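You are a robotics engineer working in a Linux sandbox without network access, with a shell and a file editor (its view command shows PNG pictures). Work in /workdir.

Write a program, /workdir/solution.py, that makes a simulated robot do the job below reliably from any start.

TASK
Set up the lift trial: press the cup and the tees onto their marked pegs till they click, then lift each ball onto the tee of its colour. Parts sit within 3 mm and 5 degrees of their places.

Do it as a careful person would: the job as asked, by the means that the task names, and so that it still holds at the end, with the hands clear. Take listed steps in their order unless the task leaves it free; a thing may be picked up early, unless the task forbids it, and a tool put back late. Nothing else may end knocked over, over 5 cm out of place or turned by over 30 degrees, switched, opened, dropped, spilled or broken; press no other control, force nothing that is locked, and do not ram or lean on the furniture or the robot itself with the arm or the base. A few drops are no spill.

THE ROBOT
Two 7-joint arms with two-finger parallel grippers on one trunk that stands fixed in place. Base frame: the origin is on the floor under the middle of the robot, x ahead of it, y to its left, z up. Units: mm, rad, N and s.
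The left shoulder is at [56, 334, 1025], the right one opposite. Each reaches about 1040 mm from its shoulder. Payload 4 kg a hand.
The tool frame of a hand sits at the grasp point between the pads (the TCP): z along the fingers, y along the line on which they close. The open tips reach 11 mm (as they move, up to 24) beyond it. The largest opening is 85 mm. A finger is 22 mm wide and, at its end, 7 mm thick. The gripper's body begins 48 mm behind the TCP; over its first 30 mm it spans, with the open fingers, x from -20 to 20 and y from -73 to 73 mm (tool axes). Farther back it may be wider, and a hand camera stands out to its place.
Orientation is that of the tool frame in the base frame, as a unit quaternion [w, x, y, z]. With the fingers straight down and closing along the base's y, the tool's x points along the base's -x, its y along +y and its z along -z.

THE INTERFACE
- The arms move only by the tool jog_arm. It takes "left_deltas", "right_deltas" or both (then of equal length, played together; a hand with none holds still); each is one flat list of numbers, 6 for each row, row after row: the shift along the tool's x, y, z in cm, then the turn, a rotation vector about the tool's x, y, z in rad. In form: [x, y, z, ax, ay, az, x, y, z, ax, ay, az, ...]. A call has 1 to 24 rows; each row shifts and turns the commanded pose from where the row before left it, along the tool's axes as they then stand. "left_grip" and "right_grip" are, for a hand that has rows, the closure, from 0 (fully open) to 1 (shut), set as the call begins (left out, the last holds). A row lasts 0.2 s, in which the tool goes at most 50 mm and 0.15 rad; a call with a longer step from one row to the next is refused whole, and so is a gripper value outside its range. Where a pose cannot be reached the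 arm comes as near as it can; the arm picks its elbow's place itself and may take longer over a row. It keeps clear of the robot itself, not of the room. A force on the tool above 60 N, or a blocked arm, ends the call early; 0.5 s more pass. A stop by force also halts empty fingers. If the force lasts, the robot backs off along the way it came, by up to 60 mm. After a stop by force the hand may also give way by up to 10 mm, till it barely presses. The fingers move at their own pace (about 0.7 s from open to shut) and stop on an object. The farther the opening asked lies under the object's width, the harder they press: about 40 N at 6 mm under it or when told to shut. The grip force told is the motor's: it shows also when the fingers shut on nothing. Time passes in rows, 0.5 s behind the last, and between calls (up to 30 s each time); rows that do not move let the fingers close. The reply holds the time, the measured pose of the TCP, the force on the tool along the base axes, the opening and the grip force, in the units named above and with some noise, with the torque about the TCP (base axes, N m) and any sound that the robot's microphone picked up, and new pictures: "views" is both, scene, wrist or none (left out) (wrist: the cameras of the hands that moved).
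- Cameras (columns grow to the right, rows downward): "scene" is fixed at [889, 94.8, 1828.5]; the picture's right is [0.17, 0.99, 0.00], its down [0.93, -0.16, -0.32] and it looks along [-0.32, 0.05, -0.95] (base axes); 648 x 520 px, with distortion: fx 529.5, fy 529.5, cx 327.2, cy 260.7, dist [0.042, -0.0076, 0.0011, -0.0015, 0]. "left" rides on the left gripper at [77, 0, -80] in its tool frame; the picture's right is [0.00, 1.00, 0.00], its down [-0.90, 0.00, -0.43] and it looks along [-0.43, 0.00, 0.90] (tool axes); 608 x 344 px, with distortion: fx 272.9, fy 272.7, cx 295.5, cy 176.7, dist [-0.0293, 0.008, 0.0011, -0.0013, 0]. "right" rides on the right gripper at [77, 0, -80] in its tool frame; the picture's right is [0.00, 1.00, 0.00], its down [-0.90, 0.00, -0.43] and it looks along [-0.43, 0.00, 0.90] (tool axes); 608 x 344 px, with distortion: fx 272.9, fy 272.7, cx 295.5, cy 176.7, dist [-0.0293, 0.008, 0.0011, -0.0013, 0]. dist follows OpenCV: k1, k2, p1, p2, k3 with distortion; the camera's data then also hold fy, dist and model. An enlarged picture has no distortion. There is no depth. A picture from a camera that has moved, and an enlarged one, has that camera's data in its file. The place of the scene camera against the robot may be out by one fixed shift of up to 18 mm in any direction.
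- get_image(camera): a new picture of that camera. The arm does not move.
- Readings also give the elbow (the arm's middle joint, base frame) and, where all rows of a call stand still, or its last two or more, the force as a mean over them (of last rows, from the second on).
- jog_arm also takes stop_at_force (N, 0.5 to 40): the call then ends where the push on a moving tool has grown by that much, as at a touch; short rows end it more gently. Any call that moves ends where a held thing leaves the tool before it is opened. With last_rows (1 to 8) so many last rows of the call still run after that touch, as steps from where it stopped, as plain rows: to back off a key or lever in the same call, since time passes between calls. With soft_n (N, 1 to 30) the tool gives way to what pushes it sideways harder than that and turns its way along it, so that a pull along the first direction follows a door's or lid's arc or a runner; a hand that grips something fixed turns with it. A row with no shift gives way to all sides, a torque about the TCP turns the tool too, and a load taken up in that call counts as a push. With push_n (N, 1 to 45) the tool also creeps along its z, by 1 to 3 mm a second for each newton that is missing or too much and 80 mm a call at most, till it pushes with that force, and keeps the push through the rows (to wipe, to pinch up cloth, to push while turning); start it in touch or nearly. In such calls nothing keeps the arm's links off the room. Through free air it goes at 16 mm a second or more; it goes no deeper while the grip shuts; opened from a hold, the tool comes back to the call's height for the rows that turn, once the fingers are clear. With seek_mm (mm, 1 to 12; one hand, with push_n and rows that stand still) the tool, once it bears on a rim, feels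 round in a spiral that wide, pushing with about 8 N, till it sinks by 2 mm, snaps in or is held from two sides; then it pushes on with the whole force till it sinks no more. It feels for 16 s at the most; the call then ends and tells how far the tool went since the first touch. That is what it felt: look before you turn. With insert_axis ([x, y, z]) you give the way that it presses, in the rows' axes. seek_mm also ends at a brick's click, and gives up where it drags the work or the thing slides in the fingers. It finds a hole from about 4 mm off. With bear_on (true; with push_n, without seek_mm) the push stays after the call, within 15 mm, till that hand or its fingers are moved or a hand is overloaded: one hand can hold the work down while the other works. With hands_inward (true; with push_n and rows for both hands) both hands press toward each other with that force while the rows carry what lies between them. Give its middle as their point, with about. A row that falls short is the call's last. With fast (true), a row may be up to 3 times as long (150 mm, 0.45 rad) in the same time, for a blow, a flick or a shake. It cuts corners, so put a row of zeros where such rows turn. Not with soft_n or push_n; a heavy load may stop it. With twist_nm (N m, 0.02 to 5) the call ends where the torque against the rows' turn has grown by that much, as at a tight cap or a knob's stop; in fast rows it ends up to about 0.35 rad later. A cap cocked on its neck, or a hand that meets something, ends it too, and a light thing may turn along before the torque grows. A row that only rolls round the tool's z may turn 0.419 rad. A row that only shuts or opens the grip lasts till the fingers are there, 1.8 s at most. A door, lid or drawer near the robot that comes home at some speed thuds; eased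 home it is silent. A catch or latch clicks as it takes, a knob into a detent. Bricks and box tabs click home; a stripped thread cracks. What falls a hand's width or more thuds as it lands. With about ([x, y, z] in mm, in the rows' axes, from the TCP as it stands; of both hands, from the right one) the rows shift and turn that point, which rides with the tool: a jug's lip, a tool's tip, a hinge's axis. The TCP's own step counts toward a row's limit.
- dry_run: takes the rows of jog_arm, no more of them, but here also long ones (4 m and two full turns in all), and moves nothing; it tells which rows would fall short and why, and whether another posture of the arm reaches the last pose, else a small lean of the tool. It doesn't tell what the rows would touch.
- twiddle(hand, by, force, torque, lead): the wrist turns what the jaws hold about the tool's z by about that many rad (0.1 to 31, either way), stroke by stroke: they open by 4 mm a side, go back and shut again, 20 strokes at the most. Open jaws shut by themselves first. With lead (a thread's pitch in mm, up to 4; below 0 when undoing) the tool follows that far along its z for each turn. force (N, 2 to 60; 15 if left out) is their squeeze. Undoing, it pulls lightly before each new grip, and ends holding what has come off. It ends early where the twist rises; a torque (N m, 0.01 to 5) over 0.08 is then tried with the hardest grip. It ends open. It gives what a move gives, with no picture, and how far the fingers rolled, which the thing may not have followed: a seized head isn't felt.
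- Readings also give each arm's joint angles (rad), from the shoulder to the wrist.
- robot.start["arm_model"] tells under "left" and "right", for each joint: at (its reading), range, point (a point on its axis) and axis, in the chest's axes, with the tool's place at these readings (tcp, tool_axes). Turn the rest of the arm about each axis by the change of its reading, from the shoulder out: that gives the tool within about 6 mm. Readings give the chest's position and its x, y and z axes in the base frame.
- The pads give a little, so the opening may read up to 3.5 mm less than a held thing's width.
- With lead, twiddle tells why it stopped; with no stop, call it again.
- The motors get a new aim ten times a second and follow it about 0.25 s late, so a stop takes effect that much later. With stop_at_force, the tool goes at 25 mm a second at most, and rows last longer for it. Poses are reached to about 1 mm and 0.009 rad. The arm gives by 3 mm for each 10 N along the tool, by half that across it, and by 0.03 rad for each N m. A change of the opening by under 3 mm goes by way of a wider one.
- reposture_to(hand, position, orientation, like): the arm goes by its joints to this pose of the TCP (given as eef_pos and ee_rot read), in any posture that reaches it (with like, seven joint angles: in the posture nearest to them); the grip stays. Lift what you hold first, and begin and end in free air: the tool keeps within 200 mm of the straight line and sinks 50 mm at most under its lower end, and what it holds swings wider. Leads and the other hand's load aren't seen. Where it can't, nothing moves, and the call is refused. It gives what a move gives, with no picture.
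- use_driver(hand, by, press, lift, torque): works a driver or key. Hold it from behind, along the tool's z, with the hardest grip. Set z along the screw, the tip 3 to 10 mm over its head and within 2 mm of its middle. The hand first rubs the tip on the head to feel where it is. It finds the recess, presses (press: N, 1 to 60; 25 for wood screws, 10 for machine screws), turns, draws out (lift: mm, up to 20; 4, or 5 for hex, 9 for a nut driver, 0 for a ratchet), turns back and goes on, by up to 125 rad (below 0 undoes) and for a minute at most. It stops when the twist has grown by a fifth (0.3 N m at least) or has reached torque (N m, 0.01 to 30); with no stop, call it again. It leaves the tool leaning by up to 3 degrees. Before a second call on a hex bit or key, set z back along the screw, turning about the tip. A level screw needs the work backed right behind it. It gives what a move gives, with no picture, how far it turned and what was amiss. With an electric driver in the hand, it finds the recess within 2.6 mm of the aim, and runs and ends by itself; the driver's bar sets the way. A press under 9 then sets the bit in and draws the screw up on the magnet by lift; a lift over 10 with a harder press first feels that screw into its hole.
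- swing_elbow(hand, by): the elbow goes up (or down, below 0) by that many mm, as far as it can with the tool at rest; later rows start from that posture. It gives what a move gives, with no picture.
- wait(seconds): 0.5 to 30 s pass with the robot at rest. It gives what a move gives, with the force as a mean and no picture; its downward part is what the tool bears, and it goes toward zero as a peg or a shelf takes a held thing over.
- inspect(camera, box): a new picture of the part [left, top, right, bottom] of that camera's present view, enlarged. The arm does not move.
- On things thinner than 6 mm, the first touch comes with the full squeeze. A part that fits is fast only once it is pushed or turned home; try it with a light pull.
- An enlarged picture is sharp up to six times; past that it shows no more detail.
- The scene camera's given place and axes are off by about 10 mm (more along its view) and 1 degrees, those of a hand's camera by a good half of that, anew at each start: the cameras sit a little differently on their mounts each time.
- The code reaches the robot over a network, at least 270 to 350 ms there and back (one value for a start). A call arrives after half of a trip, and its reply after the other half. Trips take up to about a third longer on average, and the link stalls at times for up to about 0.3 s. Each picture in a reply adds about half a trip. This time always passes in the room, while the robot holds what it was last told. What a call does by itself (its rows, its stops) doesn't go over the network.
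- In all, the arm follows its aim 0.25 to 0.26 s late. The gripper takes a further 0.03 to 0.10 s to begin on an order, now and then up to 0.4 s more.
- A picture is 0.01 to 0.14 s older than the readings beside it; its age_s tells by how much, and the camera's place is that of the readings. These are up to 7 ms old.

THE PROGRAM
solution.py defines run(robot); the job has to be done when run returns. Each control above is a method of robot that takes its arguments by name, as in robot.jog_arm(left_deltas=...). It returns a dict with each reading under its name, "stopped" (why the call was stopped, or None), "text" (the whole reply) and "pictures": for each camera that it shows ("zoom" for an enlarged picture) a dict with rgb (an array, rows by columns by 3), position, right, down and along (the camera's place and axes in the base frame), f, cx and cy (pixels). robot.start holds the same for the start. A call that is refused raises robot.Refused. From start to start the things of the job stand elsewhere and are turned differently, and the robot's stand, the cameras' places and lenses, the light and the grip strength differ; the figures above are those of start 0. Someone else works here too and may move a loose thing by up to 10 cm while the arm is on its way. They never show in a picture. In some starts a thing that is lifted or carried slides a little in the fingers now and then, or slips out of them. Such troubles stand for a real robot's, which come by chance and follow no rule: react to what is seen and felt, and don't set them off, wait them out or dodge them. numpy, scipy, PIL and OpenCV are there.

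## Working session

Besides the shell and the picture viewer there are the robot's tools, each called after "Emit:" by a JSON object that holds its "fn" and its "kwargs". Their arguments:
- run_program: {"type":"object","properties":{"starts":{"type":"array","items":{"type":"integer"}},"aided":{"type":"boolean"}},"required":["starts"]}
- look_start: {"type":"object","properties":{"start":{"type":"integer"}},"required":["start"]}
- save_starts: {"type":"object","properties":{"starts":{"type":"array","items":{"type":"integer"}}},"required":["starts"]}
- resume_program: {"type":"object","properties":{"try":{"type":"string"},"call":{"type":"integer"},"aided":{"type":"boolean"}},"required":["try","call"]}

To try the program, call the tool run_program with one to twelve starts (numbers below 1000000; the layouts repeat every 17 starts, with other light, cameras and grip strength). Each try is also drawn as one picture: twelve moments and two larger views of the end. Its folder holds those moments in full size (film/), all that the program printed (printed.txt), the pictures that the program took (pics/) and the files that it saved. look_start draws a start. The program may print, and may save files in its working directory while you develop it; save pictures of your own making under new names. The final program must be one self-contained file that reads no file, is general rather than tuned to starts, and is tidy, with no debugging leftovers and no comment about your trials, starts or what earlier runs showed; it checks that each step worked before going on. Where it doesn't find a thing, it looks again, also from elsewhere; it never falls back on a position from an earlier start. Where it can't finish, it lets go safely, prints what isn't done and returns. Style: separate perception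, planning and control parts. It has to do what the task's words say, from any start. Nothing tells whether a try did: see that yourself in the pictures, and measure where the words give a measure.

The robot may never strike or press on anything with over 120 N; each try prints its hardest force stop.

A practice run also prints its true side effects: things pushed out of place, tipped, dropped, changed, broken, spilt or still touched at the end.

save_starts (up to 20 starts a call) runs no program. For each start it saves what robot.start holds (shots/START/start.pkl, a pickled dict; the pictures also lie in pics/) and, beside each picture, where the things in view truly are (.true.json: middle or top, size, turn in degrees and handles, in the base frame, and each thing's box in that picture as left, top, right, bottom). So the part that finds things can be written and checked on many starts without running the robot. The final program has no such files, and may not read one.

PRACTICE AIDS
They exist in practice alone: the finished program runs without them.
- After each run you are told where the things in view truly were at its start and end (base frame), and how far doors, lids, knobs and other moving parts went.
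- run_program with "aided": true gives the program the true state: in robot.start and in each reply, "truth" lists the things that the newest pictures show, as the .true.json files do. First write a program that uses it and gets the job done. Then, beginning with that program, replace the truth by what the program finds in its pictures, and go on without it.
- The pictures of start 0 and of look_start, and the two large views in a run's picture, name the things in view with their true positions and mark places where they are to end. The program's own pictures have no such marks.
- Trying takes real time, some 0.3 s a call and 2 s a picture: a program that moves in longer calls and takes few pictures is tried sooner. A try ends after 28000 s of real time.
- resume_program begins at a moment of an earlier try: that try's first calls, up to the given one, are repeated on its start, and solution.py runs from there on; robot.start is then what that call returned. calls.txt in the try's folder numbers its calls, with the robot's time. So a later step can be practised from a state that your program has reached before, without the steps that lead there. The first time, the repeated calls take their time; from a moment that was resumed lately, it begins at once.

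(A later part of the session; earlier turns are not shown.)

```bash
cd /workdir && sed -n 420,860p src/main.py
```

```text
    def edges(self, body, others, reach):
        """The outline's points that are in view, their normals, and how many pixels farther out the
        picture has an edge of the body's colour (NaN where there is none within reach, in mm)."""
        points, normals = self.outline(body)
        if len(points):
            seen = ~self.hides(body, points, self.project(points), others)
            points, normals = points[seen], normals[seen]
        if not len(points):
            return points, normals, np.empty(0)
        pixels = self.project(points)
        span = max(3.0, reach * self.scale(points).mean())
        steps = np.arange(-span - 2.5, span + 2.75, 0.5)
        member, tone = profiles(self.layer(body.colour), pixels, normals, steps)
        fall = -ndimage.gaussian_filter1d(tone, 1.5, order=1)[:, 5:-5]
        fall *= (member[:, :-10] > 0.5) & (member[:, 10:] < 0.5)
        offsets = steps[5 + np.argmax(fall / (1 + (steps[5:-5] / span) ** 2), axis=1)]
        offsets += self.to_steepest(pixels + normals * offsets[:, None], normals)
        false = self.hides(body, points, pixels + normals * offsets[:, None], others)
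        return points, normals, np.where((fall.max(axis=1) > 0) & ~false, offsets, np.nan)

    def to_steepest(self, pixels, normals):
        """How far it is from pixels near an edge, along the normals, to where the light changes most."""
        steps = np.arange(-3, 3.25, 0.5)
        light = profiles(self.light, pixels, normals, steps)
        contrast = light[..., -3] - light[..., 2]
        slope = np.maximum(ndimage.gaussian_filter1d((light * contrast[..., None]).sum(axis=0), 1, order=1), 1e-9)
        shifts = np.zeros(len(pixels))
        for _ in range(3):
            weights = slope * np.exp(-0.5 * ((steps - shifts[:, None]) / 1.2) ** 2)
            shifts = weights @ steps / weights.sum(axis=1)
        return shifts

    def scale(self, points):
        """Pixels to a millimetre at these points."""
        return self.focal[0] / self.depth(points)

    def pulls(self, points, normals):
        """How many pixels the points go along their normals for each millimetre along the base's axes."""
        local = (points - self.eye) @ self.axes
        nearing = (normals * local[:, :2]).sum(axis=1) / local[:, 2]
        return self.scale(points)[:, None] * np.column_stack([normals, -nearing]) @ self.axes.T


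def on_bench(point):
    return all(low < value < high for value, (low, high) in zip(point, BENCH))


class Group:
    """Bodies that a fit moves as one, about a pivot and within a slack along some axes, with any riders."""

    def __init__(self, bodies, slack, pivot, axes=np.eye(3), riders=()):
        self.bodies, self.slack, self.pivot, self.axes, self.riders = bodies, slack, pivot, axes, riders

    def nudge(self, change):
        turn, pivot = cv2.Rodrigues(self.axes @ change[3:])[0], self.pivot + self.axes @ change[:3]
        for body in (*self.bodies, *self.riders):
            body.take_place_of(body.moved(turn, pivot - turn @ self.pivot))
        self.pivot = pivot


def wrench(levers, pulls, axes):
    return np.hstack([pulls @ axes, np.cross(levers, pulls) @ axes])


def robust_step(slopes, misses, total, width):
    """The least-squares step that makes up the misses, heeds little those far beyond the width, and keeps
    the total of all steps small."""
    step, weights = np.zeros_like(total), np.ones_like(misses)
    for _ in range(6):
        weighted = slopes.T * weights
        step = np.linalg.solve(weighted @ slopes + np.eye(len(total)), weighted @ misses - total)
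        weights = 1 / (1 + ((misses - slopes @ step) / width) ** 2)
    return step


class World:
    """What is known about the board and the things of the job, and how pictures bring it up to date."""

    def __init__(self):
        self.board = Board("board", "black")
        self.discs = [Stack(f"{colour} disc", colour, [(DISC_RADIUS, 0, 0)]) for colour in TEE_HEIGHTS]
        self.tees = {colour: make_tee(colour) for colour in TEE_HEIGHTS}
        self.parts = [make_cup(), *self.tees.values()]
        self.balls = [Ball(f"{colour} ball", colour) for colour in TEE_HEIGHTS]
        self.things = self.balls + self.parts
        self.table = USUAL_TABLE_HEIGHT
        self.overview = None  # a scene picture with the arms out of the way

    # What is where

    def goal(self, thing):
        """Where the thing's foot belongs."""
        rise = TEE_HEIGHTS[thing.colour] - SEAT_DEPTH if isinstance(thing, Ball) else 0
        return self.board.peg(thing.colour) + rise * UP

    def at_goal(self, thing):
        return thing.at(self.goal(thing) + (thing.radius * UP if isinstance(thing, Ball) else 0))

    def is_at_goal(self, thing, within=4):
        return thing.upright and norm(thing.foot - self.goal(thing)) < within

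    def floor(self, point):
        return self.board.origin[2] if self.board.lies_under(point) else self.table

    def others(self, body):
        return [other for other in (self.board, *self.discs, *self.things)
                if other.origin is not None and other.name != body.name]

    def marks(self):
        """The coloured bodies that move with the board."""
        return self.discs + [thing for thing in self.things if thing.placed and thing.colour != "black"]

    def put_board(self, origin, axis):
        self.board.origin, self.board.axis = origin, axis
        self.table = origin[2] - self.board.thickness
        for disc in self.discs:
            disc.origin = self.board.peg(disc.colour)
        for thing in self.things:
            if thing.placed:
                thing.take_place_of(self.at_goal(thing))

    def free_spots(self, near, radius):
        """Bare places on the table, the nearest first."""
        steps = np.arange(-270, 271, 30)
        spots = [np.array([near[0] + dx, near[1] + dy, self.table]) for dx in steps for dy in steps]
        pattern = np.vstack([share * radius * circle(UP, 12) for share in (0.3, 0.65, 1)])
        spots = [spot for spot in spots if on_bench(spot) and self.overview.is_bare(spot + pattern)]
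        return sorted(spots, key=lambda spot: norm(spot - near))

    # Fitting outlines to edges

    def match(self, bodies, views, lenience=1.0):
        """The share of the bodies' visible outline that lies on edges; None if too little is in view."""
        shares = []
        for body, view in itertools.product(bodies, views):
            points, _, offsets = view.edges(body, self.others(body), 3 * lenience)
            tolerance = lenience * (1 + 0.7 * view.scale(points))
            shares.extend(np.nan_to_num(np.exp(-0.5 * (offsets / tolerance) ** 2)))
        return np.mean(shares) if len(shares) >= LEAST_OUTLINE else None

    def fit(self, groups, views, cameras=(), reaches=NEAR_REACHES):
        """Moves the groups, and corrects the mounts of the cameras given, till the outlines lie on the edges."""
        movers = [*groups, *cameras]
        slack = np.concatenate([mover.slack for mover in movers])
        total = np.concatenate([np.zeros(6 * len(groups)), *(camera.mount / camera.slack for camera in cameras)])
        for reach in reaches:
            slopes, misses = [], []
            for group, view in itertools.product(groups, views):
                for body in group.bodies:
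                    points, normals, offsets = view.edges(body, self.others(body), reach)
                    hit = np.isfinite(offsets)
                    pulls = view.pulls(points[hit], normals[hit])
                    slope = np.zeros((hit.sum(), len(movers), 6))
                    slope[:, movers.index(group)] = wrench(points[hit] - group.pivot, pulls, group.axes)
                    if view.camera in cameras:
                        slope[:, movers.index(view.camera)] = -wrench(points[hit] - view.eye, pulls, view.axes)
                    slopes.append(slope.reshape(-1, len(slack)) * slack)
                    misses.append(offsets[hit])
            step = robust_step(np.vstack(slopes), np.concatenate(misses), total, 0.4 * reach)
            total += step
            for mover, change in zip(movers, (step * slack).reshape(-1, 6)):
                mover.nudge(change)

    def loose_group(self, thing):
        """A loose thing with the freedom that it has on what is under it."""
        slack = ROLLING if isinstance(thing, Ball) else STANDING if thing.upright else LYING
        return Group([thing], slack, thing.middle)

    def settled(self, thing, views):
        """A copy of a loose thing, fitted to the pictures."""
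        standing = thing.upright and not isinstance(thing, Ball)
        twin = thing.at(np.array([*thing.origin[:2], self.floor(thing.origin)])) if standing else copy.copy(thing)
        self.fit([self.loose_group(twin)], views)
        return twin

    # The board

    def spot_board(self, view):
        """A rough place of the board from a row of coloured blots at the pegs' spacing, or None."""
        spots = []
        for colour in TEE_HEIGHTS:
            height = self.table + self.board.thickness + self.tees[colour].placed * TEE_HEIGHTS[colour] / 2
            spots += [(PEG_PLACES[colour], view.cast(blob.mean(axis=0), height)[0, :2])
                      for blob in view.blobs(colour, 20, height, [])]
        best, best_votes = None, 3.0
        for (place_a, spot_a), (place_b, spot_b) in itertools.combinations(spots, 2):
            if place_a != place_b and abs(norm(spot_b - spot_a) / (place_b - place_a) - 1) < 0.15:
                axis = unit(spot_b - spot_a)
                origin = (spot_a + spot_b - (place_a + place_b) * axis) / 2
                votes = sum(1 / (1 + (norm(origin + place * axis - spot) / 10) ** 4) for place, spot in spots)
                if votes > best_votes:
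                    origin = np.append(origin, self.table + self.board.thickness)
                    best, best_votes = self.board.at(origin, np.append(axis, 0)), votes
        return best

    def fit_board(self, views, slack=SLIDING, cameras=(), groups=(), reaches=NEAR_REACHES):
        board = Group(self.marks(), slack, self.board.middle, riders=[self.board])
        self.fit([board, *groups], views, cameras, reaches)
        self.put_board(self.board.origin, self.board.axis)

    def find_board(self, views, slack=SLIDING, cameras=()):
        """Finds the board anew; tells whether that worked, and leaves the old place if not."""
        before = self.board.origin, self.board.axis
        for board in filter(None, map(self.spot_board, views)):
            self.put_board(board.origin, board.axis)
            self.fit_board(views, slack, cameras, reaches=FAR_REACHES)
            if (self.match(self.marks(), views) or 0) > FAIR_MATCH:
                return True
            for camera in cameras:
                camera.mount = np.zeros(6)
        if before[0] is not None:
            self.put_board(*before)
        return False

    def calibrate(self, hand_views, scene_view):
        """Finds the board and the things, and corrects all cameras' mounts by them; tells whether that worked."""
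        for camera, views in itertools.groupby(hand_views, lambda view: view.camera):
            if not self.find_board(list(views), LEVEL, [camera]):
                return False
        self.fit_board(hand_views, LEVEL)
        if (self.match(self.discs, hand_views) or 0) < GOOD_MATCH:
            return False
        views, self.overview = [*hand_views, scene_view], scene_view
        board = self.spot_board(scene_view)
        if board:
            scene_view.camera.mount[:3] += scene_view.told_axes.T @ (self.board.middle - board.middle)
        self.fit_board(views, LEVEL, [scene_view.camera], reaches=FAR_REACHES)
        self.update(views)
        groups = [self.loose_group(thing) for thing in self.things if thing.origin is not None]
        self.fit_board(views, LEVEL, [scene_view.camera], groups)
        return True

    # The loose things

    def guesses(self, thing, views, lying):
        """Rough places of a thing: one for each blot of its colour, or several if it may be lying."""
        rise = thing.radius if lying else thing.height / 2
        for view in views:
            for blob in view.blobs(thing.colour, 0.7 * thing.width, self.table + rise, self.others(thing)):
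                floor = self.floor(view.cast(blob.mean(axis=0), self.table + rise)[0])
                spots = view.cast(blob[::len(blob) // 300 + 1], floor + rise)
                middle = spots.mean(axis=0)
                if isinstance(thing, Ball):
                    yield thing.at(view.cast(blob.mean(axis=0), floor + rise + 7)[0])
                elif not lying:
                    yield thing.at(middle - rise * UP)
                else:
                    long_way = heading_of(np.linalg.svd(spots - middle, full_matrices=False)[2][0])
                    for turn in range(0, 360, 45 if thing.height < 3 * thing.radius else 180):
                        axis = level_direction(long_way + turn)
                        yield thing.at(middle - axis * thing.height / 2, axis)

    def best_place(self, thing, views):
        """The best match for a thing in the pictures: its share, and a copy of the thing at that place."""
        best = (0, None)
        for lying in (False,) if isinstance(thing, Ball) else (False, True):
            guesses = []
            for guess in [*([] if lying else [self.at_goal(thing)]), *self.guesses(thing, views, lying)]:
                repeated = any(norm(guess.middle - other.middle) < 5 and guess.axis @ other.axis > 0.99
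                               for other in guesses)
                shares = [hits.mean() for hits in (view.coloured(guess) for view in views) if len(hits)]
                if not repeated and shares and np.percentile(shares, 70) > 0.35:
                    guesses.append(guess)
            guesses.sort(key=lambda guess: -(self.match([guess], views, 4) or 0))
            if thing.origin is not None and thing.upright != lying:
                guesses.insert(0, thing)
            for guess in guesses[:8 if lying else 4]:
                twin = self.settled(guess, views)
                best = max(best, (self.match([twin], views) or 0, twin), key=lambda pair: pair[0])
            if best[0] > GOOD_MATCH:
                break
        return best

    def search(self, thing, views):
        """Looks for a thing all over the pictures; tells whether it was found. What only the scene camera
        shows, far from the thing's last place, is kept as a hint."""
        share, twin = self.best_place(thing, views)
        if share < FAIR_MATCH:
            return False
        close_up = self.match([twin], [view for view in views if view.camera.on_hand])
        if close_up is None and (thing.origin is None or norm(twin.middle - thing.middle) > 130):
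            thing.hint = twin.middle
            return False
        thing.placed = (thing.placed or isinstance(thing, Ball)) and self.is_at_goal(twin, within=15)
        thing.take_place_of(self.at_goal(thing) if thing.placed else twin)
        return True

    def update(self, views, held=None):
        """Checks all that is known against new pictures, and finds again what has moved."""
        share = self.match(self.marks(), views, 2)
        if share is not None and share < FAIR_MATCH and not self.find_board(views) and share < NO_MATCH:
            self.board.hint = self.board.middle
            return
        for thing in self.things:
            if thing is held:
                continue
            if thing.origin is None:
                self.search(thing, views)
                continue
            share = self.match([thing], views, 2)
            if share is None or share > FAIR_MATCH or self.search(thing, views):
                continue
            clicked = thing.placed and not isinstance(thing, Ball)
            if share < NO_MATCH and not clicked:
                thing.lose()

    def refine(self, thing, views):
        """Measures a loose thing closely; tells whether it is there."""
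        twin = self.settled(thing, views)
        seen = (self.match([twin], views) or 0) > FAIR_MATCH
        if seen:
            thing.take_place_of(twin)
        return seen

    def refine_held(self, thing, view, tool_axes):
        """Measures how a thing sits in the fingers; tells whether it could be made out."""
        twin = copy.copy(thing)
        slack = IN_HAND[:3] + (0, 0, 0) if isinstance(thing, Ball) else IN_HAND
        self.fit([Group([twin], slack, twin.grip_point, tool_axes)], [view])
        seen = (self.match([twin], [view]) or 0) > FAIR_MATCH
        if seen:
            thing.take_place_of(twin)
        return seen


# ======================================================================================
# Planning: poses and routes that are in reach and keep clear of things
# ======================================================================================

WRIST_SETBACK = 309  # from the wrist's joint to the grasp point
ARM_SPAN = (350, 715)  # from the shoulder to the wrist's joint
CAMERA_PLACE = np.array([77.0, 0.0, -80.0])
CAMERA_SIGHT = np.array([-0.43, 0.0, 0.90])
WORK_TILT = 30
UPRIGHT_TILTS = (10, 72)  # the tilts at which a hand may stand a thing up
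TRAVEL_HEIGHT = 228  # over the table: the fingers pass over a ball on the tallest tee
HOVER = 50  # over a grasp: the fingers are above the thing
SPARE_OPENING = 13
LEAST_CLEARANCE, AMPLE_CLEARANCE = 1.5, 10


def make_pose(position, heading, tilt):
    return np.array([*position, heading, tilt], float)


def raised(pose, rise):
    return pose + (0, 0, rise, 0, 0)


def tool_axes(pose):
    ahead, tilt = level_direction(pose[3]), math.radians(pose[4])
    return np.column_stack([math.cos(tilt) * ahead + math.sin(tilt) * UP, (ahead[1], -ahead[0], 0),
                            math.sin(tilt) * ahead - math.cos(tilt) * UP])


def finger_reach(opening):
    """How far the fingertips stand beyond the grasp point."""
    return np.interp(opening, (28, 40, 56, 70, 85), (24, 22.5, 20, 16, 11))


def hand_boxes(opening):
    """Boxes round the half of a hand that has y > 0, in tool axes: lower and upper bounds of x, y and z."""
    pad, tip = opening / 2, finger_reach(opening)
    return np.array([(-11, 11, pad, pad + 7, tip - 6, tip),
                     (-11, 11, pad, pad + 14, tip - 37, tip - 6),
                     (-19, 19, pad, pad + 20, tip - 50, tip - 36),
                     (-14, 14, pad, pad + 34, tip - 60, tip - 42),
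                     (-15, 15, pad, pad / 2 + 55, tip - 80, tip - 55),
                     (-20, 20, 0, 71, tip - 104, tip - 72),
                     (-20, 20, 0, 42, -100, -48),
                     (-40, 40, 0, 40, -320, -100),
                     (-59, -35, 0, 22, -121, -81),
                     (35, 98, 0, 18, -125, -79),
                     (30, 82, 0, 52, -180, -135)], float).reshape(-1, 3, 2)


def hand_solids(pose_axes, position, opening):
    corners = [np.array(list(itertools.product(*box))) for box in hand_boxes(opening)]
    return [position + (box * (1, side, 1)) @ pose_axes.T for box in corners for side in (1, -1)]


def within_reach(shoulder, pose):
    """The pose, shifted on its level as far as the arm's length asks."""
    arm = pose[:3] - WRIST_SETBACK * tool_axes(pose)[:, 2] - shoulder
    length = np.clip(norm(arm), *ARM_SPAN)
    wanted = unit(arm[:2]) * math.sqrt(max(length ** 2 - arm[2] ** 2, 0))
    return pose + (*(wanted - arm[:2]), 0, 0, 0)


def in_reach(shoulder, *poses):
    return all(norm(within_reach(shoulder, pose) - pose) < 0.1 for pose in poses)


def between(start, end, step, turn=8.0):
    """Poses after the start up to the end, at most a step and a turn (degrees) apart."""
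    count = math.ceil(max(norm((end - start)[:3]) / step, norm((end - start)[3:]) / turn, 1))
    return [start + (end - start) * (index + 1) / count for index in range(count)]


def crossing(shoulder, start, end, step):
    return [within_reach(shoulder, pose) for pose in between(start, end, step)]


def high_route(shoulder, start, end, table):
    """Up, across above everything, and down."""
    ends = [within_reach(shoulder, raised(pose, max(table + TRAVEL_HEIGHT - pose[2], 0))) for pose in (start, end)]
    return [ends[0], *crossing(shoulder, *ends, 42), end]


def viewpoint(shoulder, target, turn, tilt, table):
    """A pose at travel height whose camera looks at the target, turned that far from the arm's line."""
    pose = make_pose(target, heading_of(target - shoulder) + turn, tilt)
    place, sight = tool_axes(pose) @ CAMERA_PLACE, tool_axes(pose) @ CAMERA_SIGHT
    pose[:3] += sight * (table + TRAVEL_HEIGHT + place[2] - target[2]) / sight[2] - place
    return within_reach(shoulder, pose)


def lean_along(axis, heading):
    """How many degrees an axis leans from upright toward a heading."""
    return math.degrees(math.atan2(axis @ level_direction(heading), axis[2]))


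def grasp_pose(thing, heading, tilt):
    """The pads on the thing's grip point, drawn back as far as the fingertips need."""
    pose = make_pose(thing.grip_point, heading, tilt)
    room = thing.grip_point[2] - thing.fingertip_floor - 2.5 - 11 * abs(math.sin(math.radians(tilt)))
    pose[:3] -= max(6, finger_reach(thing.width) - room / math.cos(math.radians(tilt))) * tool_axes(pose)[:, 2]
    return pose


def release_pose(hold, place, heading, lean=0):
    """The pose that puts the foot of a held thing (given in tool axes) on a place, with that lean."""
    tilt = math.degrees(math.atan2(hold.axis[0], -hold.axis[2])) - lean
    return make_pose(place - hold.moved(tool_axes(make_pose(place, heading, tilt)), 0).foot, heading, tilt)


class Planner:
    """Plans the handling of one thing by one arm, among all the other things."""

    def __init__(self, world, shoulder, thing):
        self.world, self.shoulder, self.thing = world, shoulder, thing
```

```bash
cd /workdir && sed -n 860,1500p src/main.py
```

```text
        self.world, self.shoulder, self.thing = world, shoulder, thing
        self.obstacles = np.vstack([body.surface() for body in world.others(thing) if body not in world.discs])
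        self.opening = thing.width + SPARE_OPENING

    def clearance(self, pose, hold=None):
        """The gap from the hand, and from its load if given, to the nearest thing; 0 if it meets the table."""
        axes, boxes = tool_axes(pose), hand_boxes(self.opening)
        lowest = pose[2] + np.minimum(*(boxes * axes[2, :, None]).T).sum(axis=0).min()
        points = (self.obstacles - pose[:3]) @ axes
        folded = np.column_stack([points[:, 0], abs(points[:, 1]), points[:, 2]])
        folded = folded[folded[:, 1] < 100, None]
        gaps = norm(folded - np.clip(folded, boxes[..., 0], boxes[..., 1]), axis=2)
        gap = min(gaps.min(initial=AMPLE_CLEARANCE + 2), hold.distance(points).min() if hold else math.inf)
        return gap if lowest > self.world.table + LEAST_CLEARANCE else 0

    def merit(self, pose, hold=None):
        """How good a pose is for coming straight down to it and going straight up; None if it won't do."""
        if not in_reach(self.shoulder, pose, raised(pose, HOVER)):
            return None
        gap = min(self.clearance(raised(pose, rise), hold) for rise in (0, 20, 45, 75, 115))
        turn = abs(pose[3] - heading_of(pose[:3] - self.shoulder))
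        return gap - 0.03 * turn if gap > LEAST_CLEARANCE and turn < 150 else None

    def headings(self, place, most_turn=100):
        return heading_of(place - self.shoulder) + np.arange(-most_turn, most_turn + 1, 10)

    def grasps(self):
        """Merits and poses for taking the thing. A lying one is taken so that it can be stood up, if possible."""
        thing = self.thing
        if thing.upright:
            options = itertools.product(self.headings(thing.middle), (15, WORK_TILT, 45))
        else:
            options = itertools.product(heading_of(thing.axis) + np.arange(-360, 361, 180), range(-40, 41, 10))
        for heading, tilt in options:
            pose = grasp_pose(thing, heading, tilt)
            merit = self.merit(pose)
            if merit is not None:
                final_tilt = tilt + lean_along(thing.axis, heading)
                stands = UPRIGHT_TILTS[0] < final_tilt < UPRIGHT_TILTS[1]
                yield merit - (0.2 * abs(final_tilt - WORK_TILT) if stands else 30 + 0.1 * abs(tilt - WORK_TILT)), pose

    def releases(self, hold, place, lean=0, on_table=False):
        """Poses for putting the held thing on a place, the best first."""
        rated = []
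        for heading in self.headings(place, 140 if lean else 100):
            pose = release_pose(hold, place, heading, lean)
            merit = self.merit(pose, hold if on_table else None) if -45 < pose[4] < UPRIGHT_TILTS[1] else None
            if merit is not None and (not lean or self.can_be_stood_up(hold.moved(tool_axes(pose), pose[:3]))):
                rated.append((merit, pose))
        return [pose for _, pose in sorted(rated, key=lambda pair: -pair[0])]

    def can_be_stood_up(self, lying):
        bearing = heading_of(lying.middle - self.shoulder)
        pose = grasp_pose(lying, bearing + (heading_of(lying.axis) - bearing + 180) % 360 - 180, -WORK_TILT)
        return (self.merit(pose) or 0) > 3

    def set_downs(self, hold, near):
        """Poses for putting the held thing on bare table: standing, or else lying so that it can be stood up."""
        lying = math.copysign(90, hold.axis[0])
        for lean, radius in ((0, self.thing.radius + 30), (lying, self.thing.height / 2 + 20)):
            for spot in self.world.free_spots(near, radius)[:30]:
                yield from self.releases(hold, spot + 8 * UP, lean, on_table=True)[:1]

    def is_open(self, route, hold):
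        """Whether the hand and its load pass along a route with room to spare."""
        return all(self.clearance(pose, hold) >= AMPLE_CLEARANCE
                   and hold.moved(tool_axes(pose), pose[:3]).foot[2] > self.world.table + 25 for pose in route)

    def stage(self, hold, release):
        """A pose short of the release, and as little above it as is clear, from which the hand's camera
        shows both the load and its place."""
        back = np.append(level_direction(release[3]) * (2.6 * self.thing.radius + 5), (0, 0))
        for rise in range(28, 230, 15):
            stage = raised(release - back, rise)
            if self.is_open([stage, *between(stage, raised(release, rise), 15)], hold):
                break
        return stage

    def low_route(self, hold, start, end):
        """Up, across as low as is clear, and down."""
        for rise in range(25, 260, 15):
            top = raised(start, rise)
            route = [top, *crossing(self.shoulder, top, raised(end, max(top[2] - end[2], 0)), 20)]
            if self.is_open(route, hold):
                break
        return route + [end]


# ======================================================================================
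# Control: moving an arm and its gripper, and checking what comes of it
# ======================================================================================

FULL_OPENING = 85
MOST_ROWS = 24
STILL = [0.0] * 6
EASY_POSTURE = [0.0, 0.0, 0.0, 2.0, 0.0, 0.6, 0.0]
EMPTY_STEP, LOADED_STEP = 45, 22  # mm a row
PRESS_FORCE, TOUCH_FORCE, PULL_FORCE, BUMP_FORCE = 25, 2.5, 3, 8


class Setback(Exception):
    """A step did not work out; the job looks again and tries anew."""


class Arm:
    """One arm with its gripper and what that holds."""

    def __init__(self, robot, side):
        self.robot, self.side = robot, side
        model = robot.start["arm_model"][side]
        self.shoulder = np.array(robot.start["chest position"]) + (*model["point"][0][:2], 0)
        self.roll_sense = -np.sign(np.dot(model["axis"][6], model["tool_axes"][2]))
        self.park_pose = make_pose(self.shoulder + (440, np.sign(self.shoulder[1]) * 100, 0), 0, WORK_TILT)
        self.load = self.hold = None  # the held thing, and a copy of it in tool axes
        self.read(robot.start)

    def read(self, reply):
        self.position = np.array(reply[f"{self.side}_eef_pos"], float)
        self.axes = Rotation.from_quat(np.roll(reply[f"{self.side}_ee_rot"], -1)).as_matrix()
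        self.gap = reply[f"{self.side}_finger_gap"]
        self.elbow = np.array(reply[f"{self.side}_elbow"], float)
        joints = reply[f"{self.side}_joint angles"]
        self.wound_up = abs(joints[4]) > math.pi / 2
        about = heading_of(self.position - self.shoulder) + 25 * self.roll_sense * np.sign(joints[6])
        heading = about + (heading_of(self.axes[:, 1]) + 90 - about + 180) % 360 - 180
        self.pose = make_pose(self.position, heading, math.degrees(math.atan2(self.axes[2, 0], -self.axes[2, 2])))

    def solids(self):
        """Convex solids that enclose the hand and the arm's links."""
        joints = self.shoulder, self.elbow, self.position - WRIST_SETBACK * self.axes[:, 2]
        knob = 72 * np.vstack([circle(axis, 8) for axis in np.eye(3)])
        links = [np.vstack([joints[index] + knob, joints[index + 1] + knob]) for index in (0, 1)]
        return links + hand_solids(self.axes, self.position, self.gap)

    def rows(self, poses):
        """The rows of jog_arm that lead through the poses."""
        rows, position, axes = [], self.position, self.axes
        for pose in poses:
            turn = Rotation.from_matrix(axes.T @ tool_axes(pose)).as_rotvec()
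            rows.append([*(axes.T @ (pose[:3] - position) / 10), *turn])
            position, axes = pose[:3], tool_axes(pose)
        return rows

    def deltas(self, rows):
        return {f"{self.side}_deltas": [float(value) for row in rows for value in row]}

    def jog(self, rows, opening=None, **options):
        if opening is not None:
            options[f"{self.side}_grip"] = 1 - opening / FULL_OPENING
        try:
            reply = self.robot.jog_arm(**self.deltas(rows), **options)
        except self.robot.Refused as refusal:
            raise Setback(f"a move was refused: {refusal}") from refusal
        self.read(reply)
        if self.load:
            self.load.take_place_of(self.hold.moved(self.axes, self.position))
            if self.gap < self.load.width - 7 or "left the tool" in (reply["stopped"] or ""):
                lost, self.load = self.load, None
                lost.lose()
                raise Setback(f"the {lost.name} slipped out of the fingers")
        return reply

    def can_follow(self, route):
        picks = np.unique(np.linspace(0, len(route) - 1, MOST_ROWS).round().astype(int))
        try:
            return "short" not in self.robot.dry_run(**self.deltas(self.rows([route[i] for i in picks])))["text"]
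        except self.robot.Refused:
            return False

    def follow(self, route, opening=None, **options):
        """Moves through the poses, with a rest before the last leg."""
        poses = [self.pose]
        for index, pose in enumerate(route):
            last_leg = index and index == len(route) - 1 and norm(pose - poses[-1]) > 1
            poses += poses[-1:] * bool(last_leg) + between(poses[-1], pose, LOADED_STEP if self.load else EMPTY_STEP)
        rows = self.rows(poses[1:])
        for first in range(0, len(rows), MOST_ROWS):
            stopped = self.jog(rows[first:first + MOST_ROWS], opening, **options)["stopped"]
            if stopped:
                raise Setback(f"the {self.side} hand was stopped: {stopped}")
        if norm(self.position - route[-1][:3]) > 12:
            raise Setback(f"the {self.side} hand fell short")

    def unwind(self):
        """Takes the easy posture, which leaves the joints room both ways, with the hand where it is."""
        orientation = np.roll(Rotation.from_matrix(self.axes).as_quat(), 1)
        with contextlib.suppress(self.robot.Refused):
            self.read(self.robot.reposture_to(hand=self.side, position=self.position.tolist(),
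                                              orientation=orientation.tolist(), like=EASY_POSTURE))

    def trim(self, pose, tolerance):
        """Shifts the hand till its grasp point, or the foot of its load, is where the pose would have it."""
        point = self.hold.origin if self.load else np.zeros(3)
        for _ in range(4):
            error = pose[:3] + tool_axes(pose) @ point - self.position - self.axes @ point
            if norm(error) < tolerance:
                break
            self.jog([[*(self.axes.T @ error / 10), 0, 0, 0], STILL])

    def creep(self, rise, force):
        """Goes slowly up or down; tells whether it met that force on the way."""
        count = min(math.ceil(abs(rise) / 1.5), MOST_ROWS)
        row = [*(self.axes[2] * rise / count / 10), 0, 0, 0]
        return bool(self.jog([row] * count, stop_at_force=force)["stopped"])

    def press(self, seek):
        """Feels for the peg and presses the load down on it; tells whether it clicked."""
        reply = self.jog([STILL] * 4, push_n=PRESS_FORCE, seek_mm=seek, insert_axis=list(map(float, -self.axes[2])))
        return any(sound in str(reply.get("heard")) for sound in ("snap", "click"))

    def note_hold(self):
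        self.hold = self.load.moved(self.axes.T, -self.axes.T @ self.position)

    def grip(self, thing):
        self.jog([STILL], opening=0)
        if abs(self.gap - thing.width) > 4:
            self.jog([STILL], opening=min(max(self.gap, thing.width) + SPARE_OPENING, FULL_OPENING))
            raise Setback(f"the fingers did not close on the {thing.name} as they should")
        self.load = thing
        self.note_hold()
        off_middle = self.hold.grip_point[1]
        self.hold.origin = self.hold.origin - (0, off_middle, 0)

    def release(self):
        """Opens the fingers and lifts them off the thing."""
        thing, self.load = self.load, None
        self.jog([STILL], opening=thing.width + SPARE_OPENING)
        self.follow([raised(self.pose, HOVER)])


# ======================================================================================
# The job
# ======================================================================================

# Looks at a place: the hand's turn and tilt, and how far beyond the place its camera aims.
CALIBRATION_LOOKS = ((0, 15, -90), (45, 35, 90), (0, 50, -90), (-45, 35, 90))
SEARCH_LOOKS = ((-25, 25, 0), (25, 40, 0))
REVIEW_LOOKS = ((20, 40, 0), (-10, 55, 0))
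SEARCH_PLACES = ((700, 0), (700, -300), (700, 300), (850, 300), (850, 0), (850, -300), (700, -520), (700, 520))
ROUNDS, ATTEMPTS, DRY_RUNS = 3, 6, 8


class Job:
    """The steps of the task, their checks, and what to do when one fails."""

    def __init__(self, robot):
        self.robot = robot
        self.arms = [Arm(robot, side) for side in ("right", "left")]
        self.cameras = {name: Camera(name) for name in ("right", "left", "scene")}
        self.world = World()
        self.working = None  # the arm that is not parked
        self.given_up = set()  # things that a search of the whole table did not show

    def do(self):
        world = self.world
        self.survey()
        for _ in range(ROUNDS):
            for part in world.parts:
                self.persist(part)
            if all(part.placed for part in world.parts):
                for ball in world.balls:
                    self.persist(ball)
            self.guarded(self.review)
            if not self.undone():
                break

    def undone(self):
        return [thing.name for thing in self.world.things if not thing.placed]

    def persist(self, thing):
        for _ in range(ATTEMPTS):
            if thing.placed or thing.name in self.given_up:
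                break
            self.guarded(self.put_in_place, thing)

    def guarded(self, step, *arguments):
        """Does a step; after a setback it frees the hand, lets things come to rest and gives None."""
        try:
            return step(*arguments)
        except Setback as setback:
            print(f"Setback: {setback}.")
            self.free_hand()
            self.robot.wait(seconds=1.5)
            return None

    # Getting about

    def use(self, arm):
        if self.working not in (arm, None):
            self.park(self.working)
        self.working = arm

    def travel(self, arm, pose, opening):
        self.use(arm)
        route = high_route(arm.shoulder, arm.pose, pose, self.world.table)
        if route[0][2] > arm.position[2] + 15:
            arm.follow(route[:1])
        arm.follow(route[1:], opening)

    def park(self, arm):
        self.travel(arm, arm.park_pose, FULL_OPENING)
        arm.unwind()
        self.working = None

    def arm_for(self, place):
        return min(self.arms, key=lambda arm: norm(place - arm.shoulder) - 120 * (arm is self.working))

    def first_possible(self, options):
        """The first of some (arm, route, ...) whose route the arm can follow, or None."""
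        return next((option for option in itertools.islice(options, DRY_RUNS) if option[0].can_follow(option[1])), None)

    # Looking

    def view(self, name):
        solids = [solid for arm in self.arms for solid in arm.solids()]
        return View(self.robot.get_image(camera=name)["pictures"][name], self.cameras[name], solids)

    def look_at(self, arm, place, looks):
        self.use(arm)
        views = []
        for turn, tilt, beyond in looks:
            target = place + beyond * level_direction(heading_of(place - arm.shoulder))
            pose = viewpoint(arm.shoulder, target, turn, tilt, self.world.table)
            if arm.can_follow(high_route(arm.shoulder, arm.pose, pose, self.world.table)):
                self.travel(arm, pose, FULL_OPENING)
            views.append(self.view(arm.side))
        return views

    def search_places(self, hint):
        places = [np.array([x, y, self.world.table]) for x, y in SEARCH_PLACES]
        return places if hint is None else [hint] + sorted(places, key=lambda place: norm(place - hint))

    def survey(self):
        """Finds the board, corrects the cameras by it, and finds the things of the job."""
        for arm in self.arms:
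            self.guarded(self.park, arm)
        board = self.world.spot_board(self.view("scene"))
        if not any(self.guarded(self.calibrate_at, place) for place in self.search_places(board and board.middle)):
            raise Setback("the board was not found")

    def calibrate_at(self, place):
        views = []
        for arm in reversed(self.arms):
            views += self.look_at(arm, place, CALIBRATION_LOOKS)
            self.park(arm)
        return self.world.calibrate(views, self.view("scene"))

    def hunt(self, body):
        """Looks for a lost body where it was last seen and then all over the table; tells whether it was found."""
        world = self.world
        if self.working:
            self.park(self.working)
        if body is not world.board:
            world.update([self.view("scene")])
        for place in self.search_places(body.hint):
            views = self.look_at(self.arm_for(place), place, SEARCH_LOOKS) + [self.view("scene")]
            if body is world.board and world.find_board(views):
                body.hint = None
            world.update(views)
            if body.hint is None if body is world.board else body.origin is not None:
                return True
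        return False

    def account_for_all(self):
        """Makes sure that nothing is unaccounted for before a hand goes down among the things."""
        if self.world.board.hint is not None and not self.hunt(self.world.board):
            raise Setback("the board was not found again")
        for thing in self.world.things:
            if thing.origin is None and thing.name not in self.given_up and not self.hunt(thing):
                print(f"The {thing.name} is nowhere on the table.")
                self.given_up.add(thing.name)

    def review(self):
        """Looks over the work from two sides, and then with the hands out of the way."""
        world = self.world
        self.given_up.clear()
        views = self.look_at(self.arm_for(world.board.middle), world.board.middle, REVIEW_LOOKS)
        self.park(self.working)
        world.update(views + [self.view("scene")])

    # Handling

    def put_in_place(self, thing):
        if self.working and self.working.wound_up:
            self.park(self.working)
        self.account_for_all()
        if thing.placed or thing.origin is None:
            return
        arm = self.pick(thing)
        if not self.world.is_at_goal(thing) and not self.carry(arm):
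            self.set_down(arm)
        elif isinstance(thing, Ball):
            self.seat_ball(arm)
        else:
            self.click_home(arm)

    def grasp_options(self, thing):
        """Ways to take a thing, the best first; a grasp from which the arm can reach the goal counts for more."""
        rated = []
        for arm in self.arms:
            planner = Planner(self.world, arm.shoulder, thing)
            for merit, pose in sorted(planner.grasps(), key=lambda pair: -pair[0])[:DRY_RUNS // 2]:
                hold = thing.moved(tool_axes(pose).T, -tool_axes(pose).T @ pose[:3])
                merit += 15 * bool(planner.releases(hold, self.world.goal(thing))) + 2 * (arm is self.working)
                route = high_route(arm.shoulder, arm.pose, raised(pose, HOVER), self.world.table) + [pose]
                rated.append((merit, (arm, route)))
        return (option for _, option in sorted(rated, key=lambda pair: -pair[0]))

    def pick(self, thing):
        """Takes a thing, looking at it from above and again between the fingers."""
        option = self.first_possible(self.grasp_options(thing))
        if not option:
            self.world.update(self.look_at(self.arm_for(thing.middle), thing.middle, SEARCH_LOOKS))
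            self.park(self.working)
            raise Setback(f"there is no way to take the {thing.name}")
        arm, (*_, hover, grasp) = option
        self.travel(arm, hover, thing.width + SPARE_OPENING)
        grasp = self.check_grasp(arm, thing, grasp, [self.view(arm.side), self.view("scene")])
        arm.trim(raised(grasp, HOVER), 1.5)
        arm.follow([grasp], stop_at_force=BUMP_FORCE)
        arm.trim(grasp, 1.5)
        arm.trim(self.check_grasp(arm, thing, grasp, [self.view(arm.side)]), 1.5)
        arm.grip(thing)
        return arm

    def check_grasp(self, arm, thing, grasp, views):
        """The grasp, corrected by new pictures; a setback if they show that it no longer holds."""
        world, expected = self.world, thing.at(thing.origin, thing.axis)
        world.update(views)
        if thing.origin is None or not world.refine(thing, views[:1]):
            if thing.origin is not None:
                thing.lose()
            raise Setback(f"the {thing.name} is not seen where it was")
        if norm(thing.grip_point - expected.grip_point) > 12 or thing.axis @ expected.axis < 0.95:
            raise Setback(f"the {thing.name} has moved")
        veer = 0 if thing.upright else (heading_of(thing.axis) - grasp[3] + 90) % 180 - 90
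        grasp = grasp_pose(thing, grasp[3] + veer, grasp[4])
        if Planner(world, arm.shoulder, thing).clearance(grasp) < LEAST_CLEARANCE / 2:
            raise Setback(f"something is in the way of the {thing.name}")
        return grasp

    def carry(self, arm):
        """Brings the load just short of its goal and measures both; tells whether there was a way."""
        world, thing = self.world, arm.load
        planner = Planner(world, arm.shoulder, thing)
        option = self.first_possible(
            (arm, planner.low_route(arm.hold, arm.pose, planner.stage(arm.hold, release)) + [release])
            for release in planner.releases(arm.hold, world.goal(thing)))
        if option:
            arm.follow(option[1][:-1])
            self.measure_for_release(arm)
        return bool(option)

    def measure_for_release(self, arm):
        world, thing = self.world, arm.load
        goal = world.goal(thing)
        views = [self.view(arm.side), self.view("scene")]
        if not world.refine_held(thing, views[0], arm.axes):
            raise Setback(f"the {thing.name} does not sit in the fingers as it should")
        arm.note_hold()
        world.update(views, held=thing)
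        if world.board.hint is None:
            world.fit_board(views[:1])
        if world.board.hint is not None or norm(world.goal(thing) - goal) > 8:
            raise Setback("the board has moved")

    def line_up(self, arm, place, rise, lean=0):
        """Brings the foot of the load exactly that far over a place."""
        pose = raised(release_pose(arm.hold, place, arm.pose[3], lean), rise)
        over = raised(pose, max(arm.position[2] - pose[2], 0))
        arm.follow([over])
        arm.trim(over, 2.5)
        arm.follow([pose], stop_at_force=BUMP_FORCE)
        arm.trim(pose, 0.8)

    def click_home(self, arm):
        """Presses a part onto its peg. It is home if it is down on the board and has clicked or resists a pull."""
        world, part = self.world, arm.load
        for seek in (4, 7, 10):
            if not world.is_at_goal(part):
                self.line_up(arm, world.goal(part), PEG_HEIGHT + 3)
            clicked = arm.press(seek)
            down = part.origin[2] < world.goal(part)[2] + PEG_HEIGHT / 2
            if down and (clicked or arm.creep(5, PULL_FORCE)):
                part.placed = True
                part.take_place_of(world.at_goal(part))
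                arm.release()
                return
            print(f"The {part.name} did not click.")
            release = release_pose(arm.hold, world.goal(part), arm.pose[3])
            stage = Planner(world, arm.shoulder, part).stage(arm.hold, release)
            arm.follow([raised(arm.pose, stage[2] - arm.position[2])], stop_at_force=BUMP_FORCE)
            arm.follow([stage])
            self.measure_for_release(arm)
        raise Setback(f"the {part.name} does not go onto its peg")

    def seat_ball(self, arm):
        """Lowers a ball till its tee bears it, lets go, and looks whether it stays."""
        world, ball = self.world, arm.load
        self.line_up(arm, world.goal(ball), 6)
        arm.creep(-15, TOUCH_FORCE)
        ball.placed = True
        ball.take_place_of(world.at_goal(ball))
        arm.release()
        world.update([self.view(arm.side)])

    def set_down(self, arm):
        """Puts the load on bare table, to be taken anew."""
        planner = Planner(self.world, arm.shoulder, arm.load)
        option = self.first_possible(
            (arm, planner.low_route(arm.hold, arm.pose, raised(release, 15)) + [release])
            for release in planner.set_downs(arm.hold, arm.load.middle))
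        if not option:
            raise Setback(f"there is no free place for the {arm.load.name}")
        arm.follow(option[1][:-1])
        self.lower_and_release(arm)

    def lower_and_release(self, arm):
        thing = arm.load
        while not arm.creep(-30, TOUCH_FORCE) and thing.foot[2] > self.world.table - 10:
            pass
        try:
            arm.release()
        finally:
            thing.lose()

    def free_hand(self):
        """Leaves the working hand empty and above the things, as gently as can be done."""
        arm = self.working
        for way in (self.set_down, self.lower_and_release):
            if arm and arm.load:
                try:
                    way(arm)
                except Setback as setback:
                    print(f"Setback: {setback}.")
        if arm and arm.position[2] < self.world.table + TRAVEL_HEIGHT - HOVER:
            try:
                arm.follow([within_reach(arm.shoulder, raised(arm.pose, HOVER))])
            except Setback as setback:
                print(f"Setback: {setback}.")


def run(robot):
    job = Job(robot)
    job.guarded(job.do)
    if job.working:
        job.guarded(job.park, job.working)
    undone = job.undone()
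    print("Not in place: " + ", ".join(undone) + "." if undone else "The lift trial is set up.")
```

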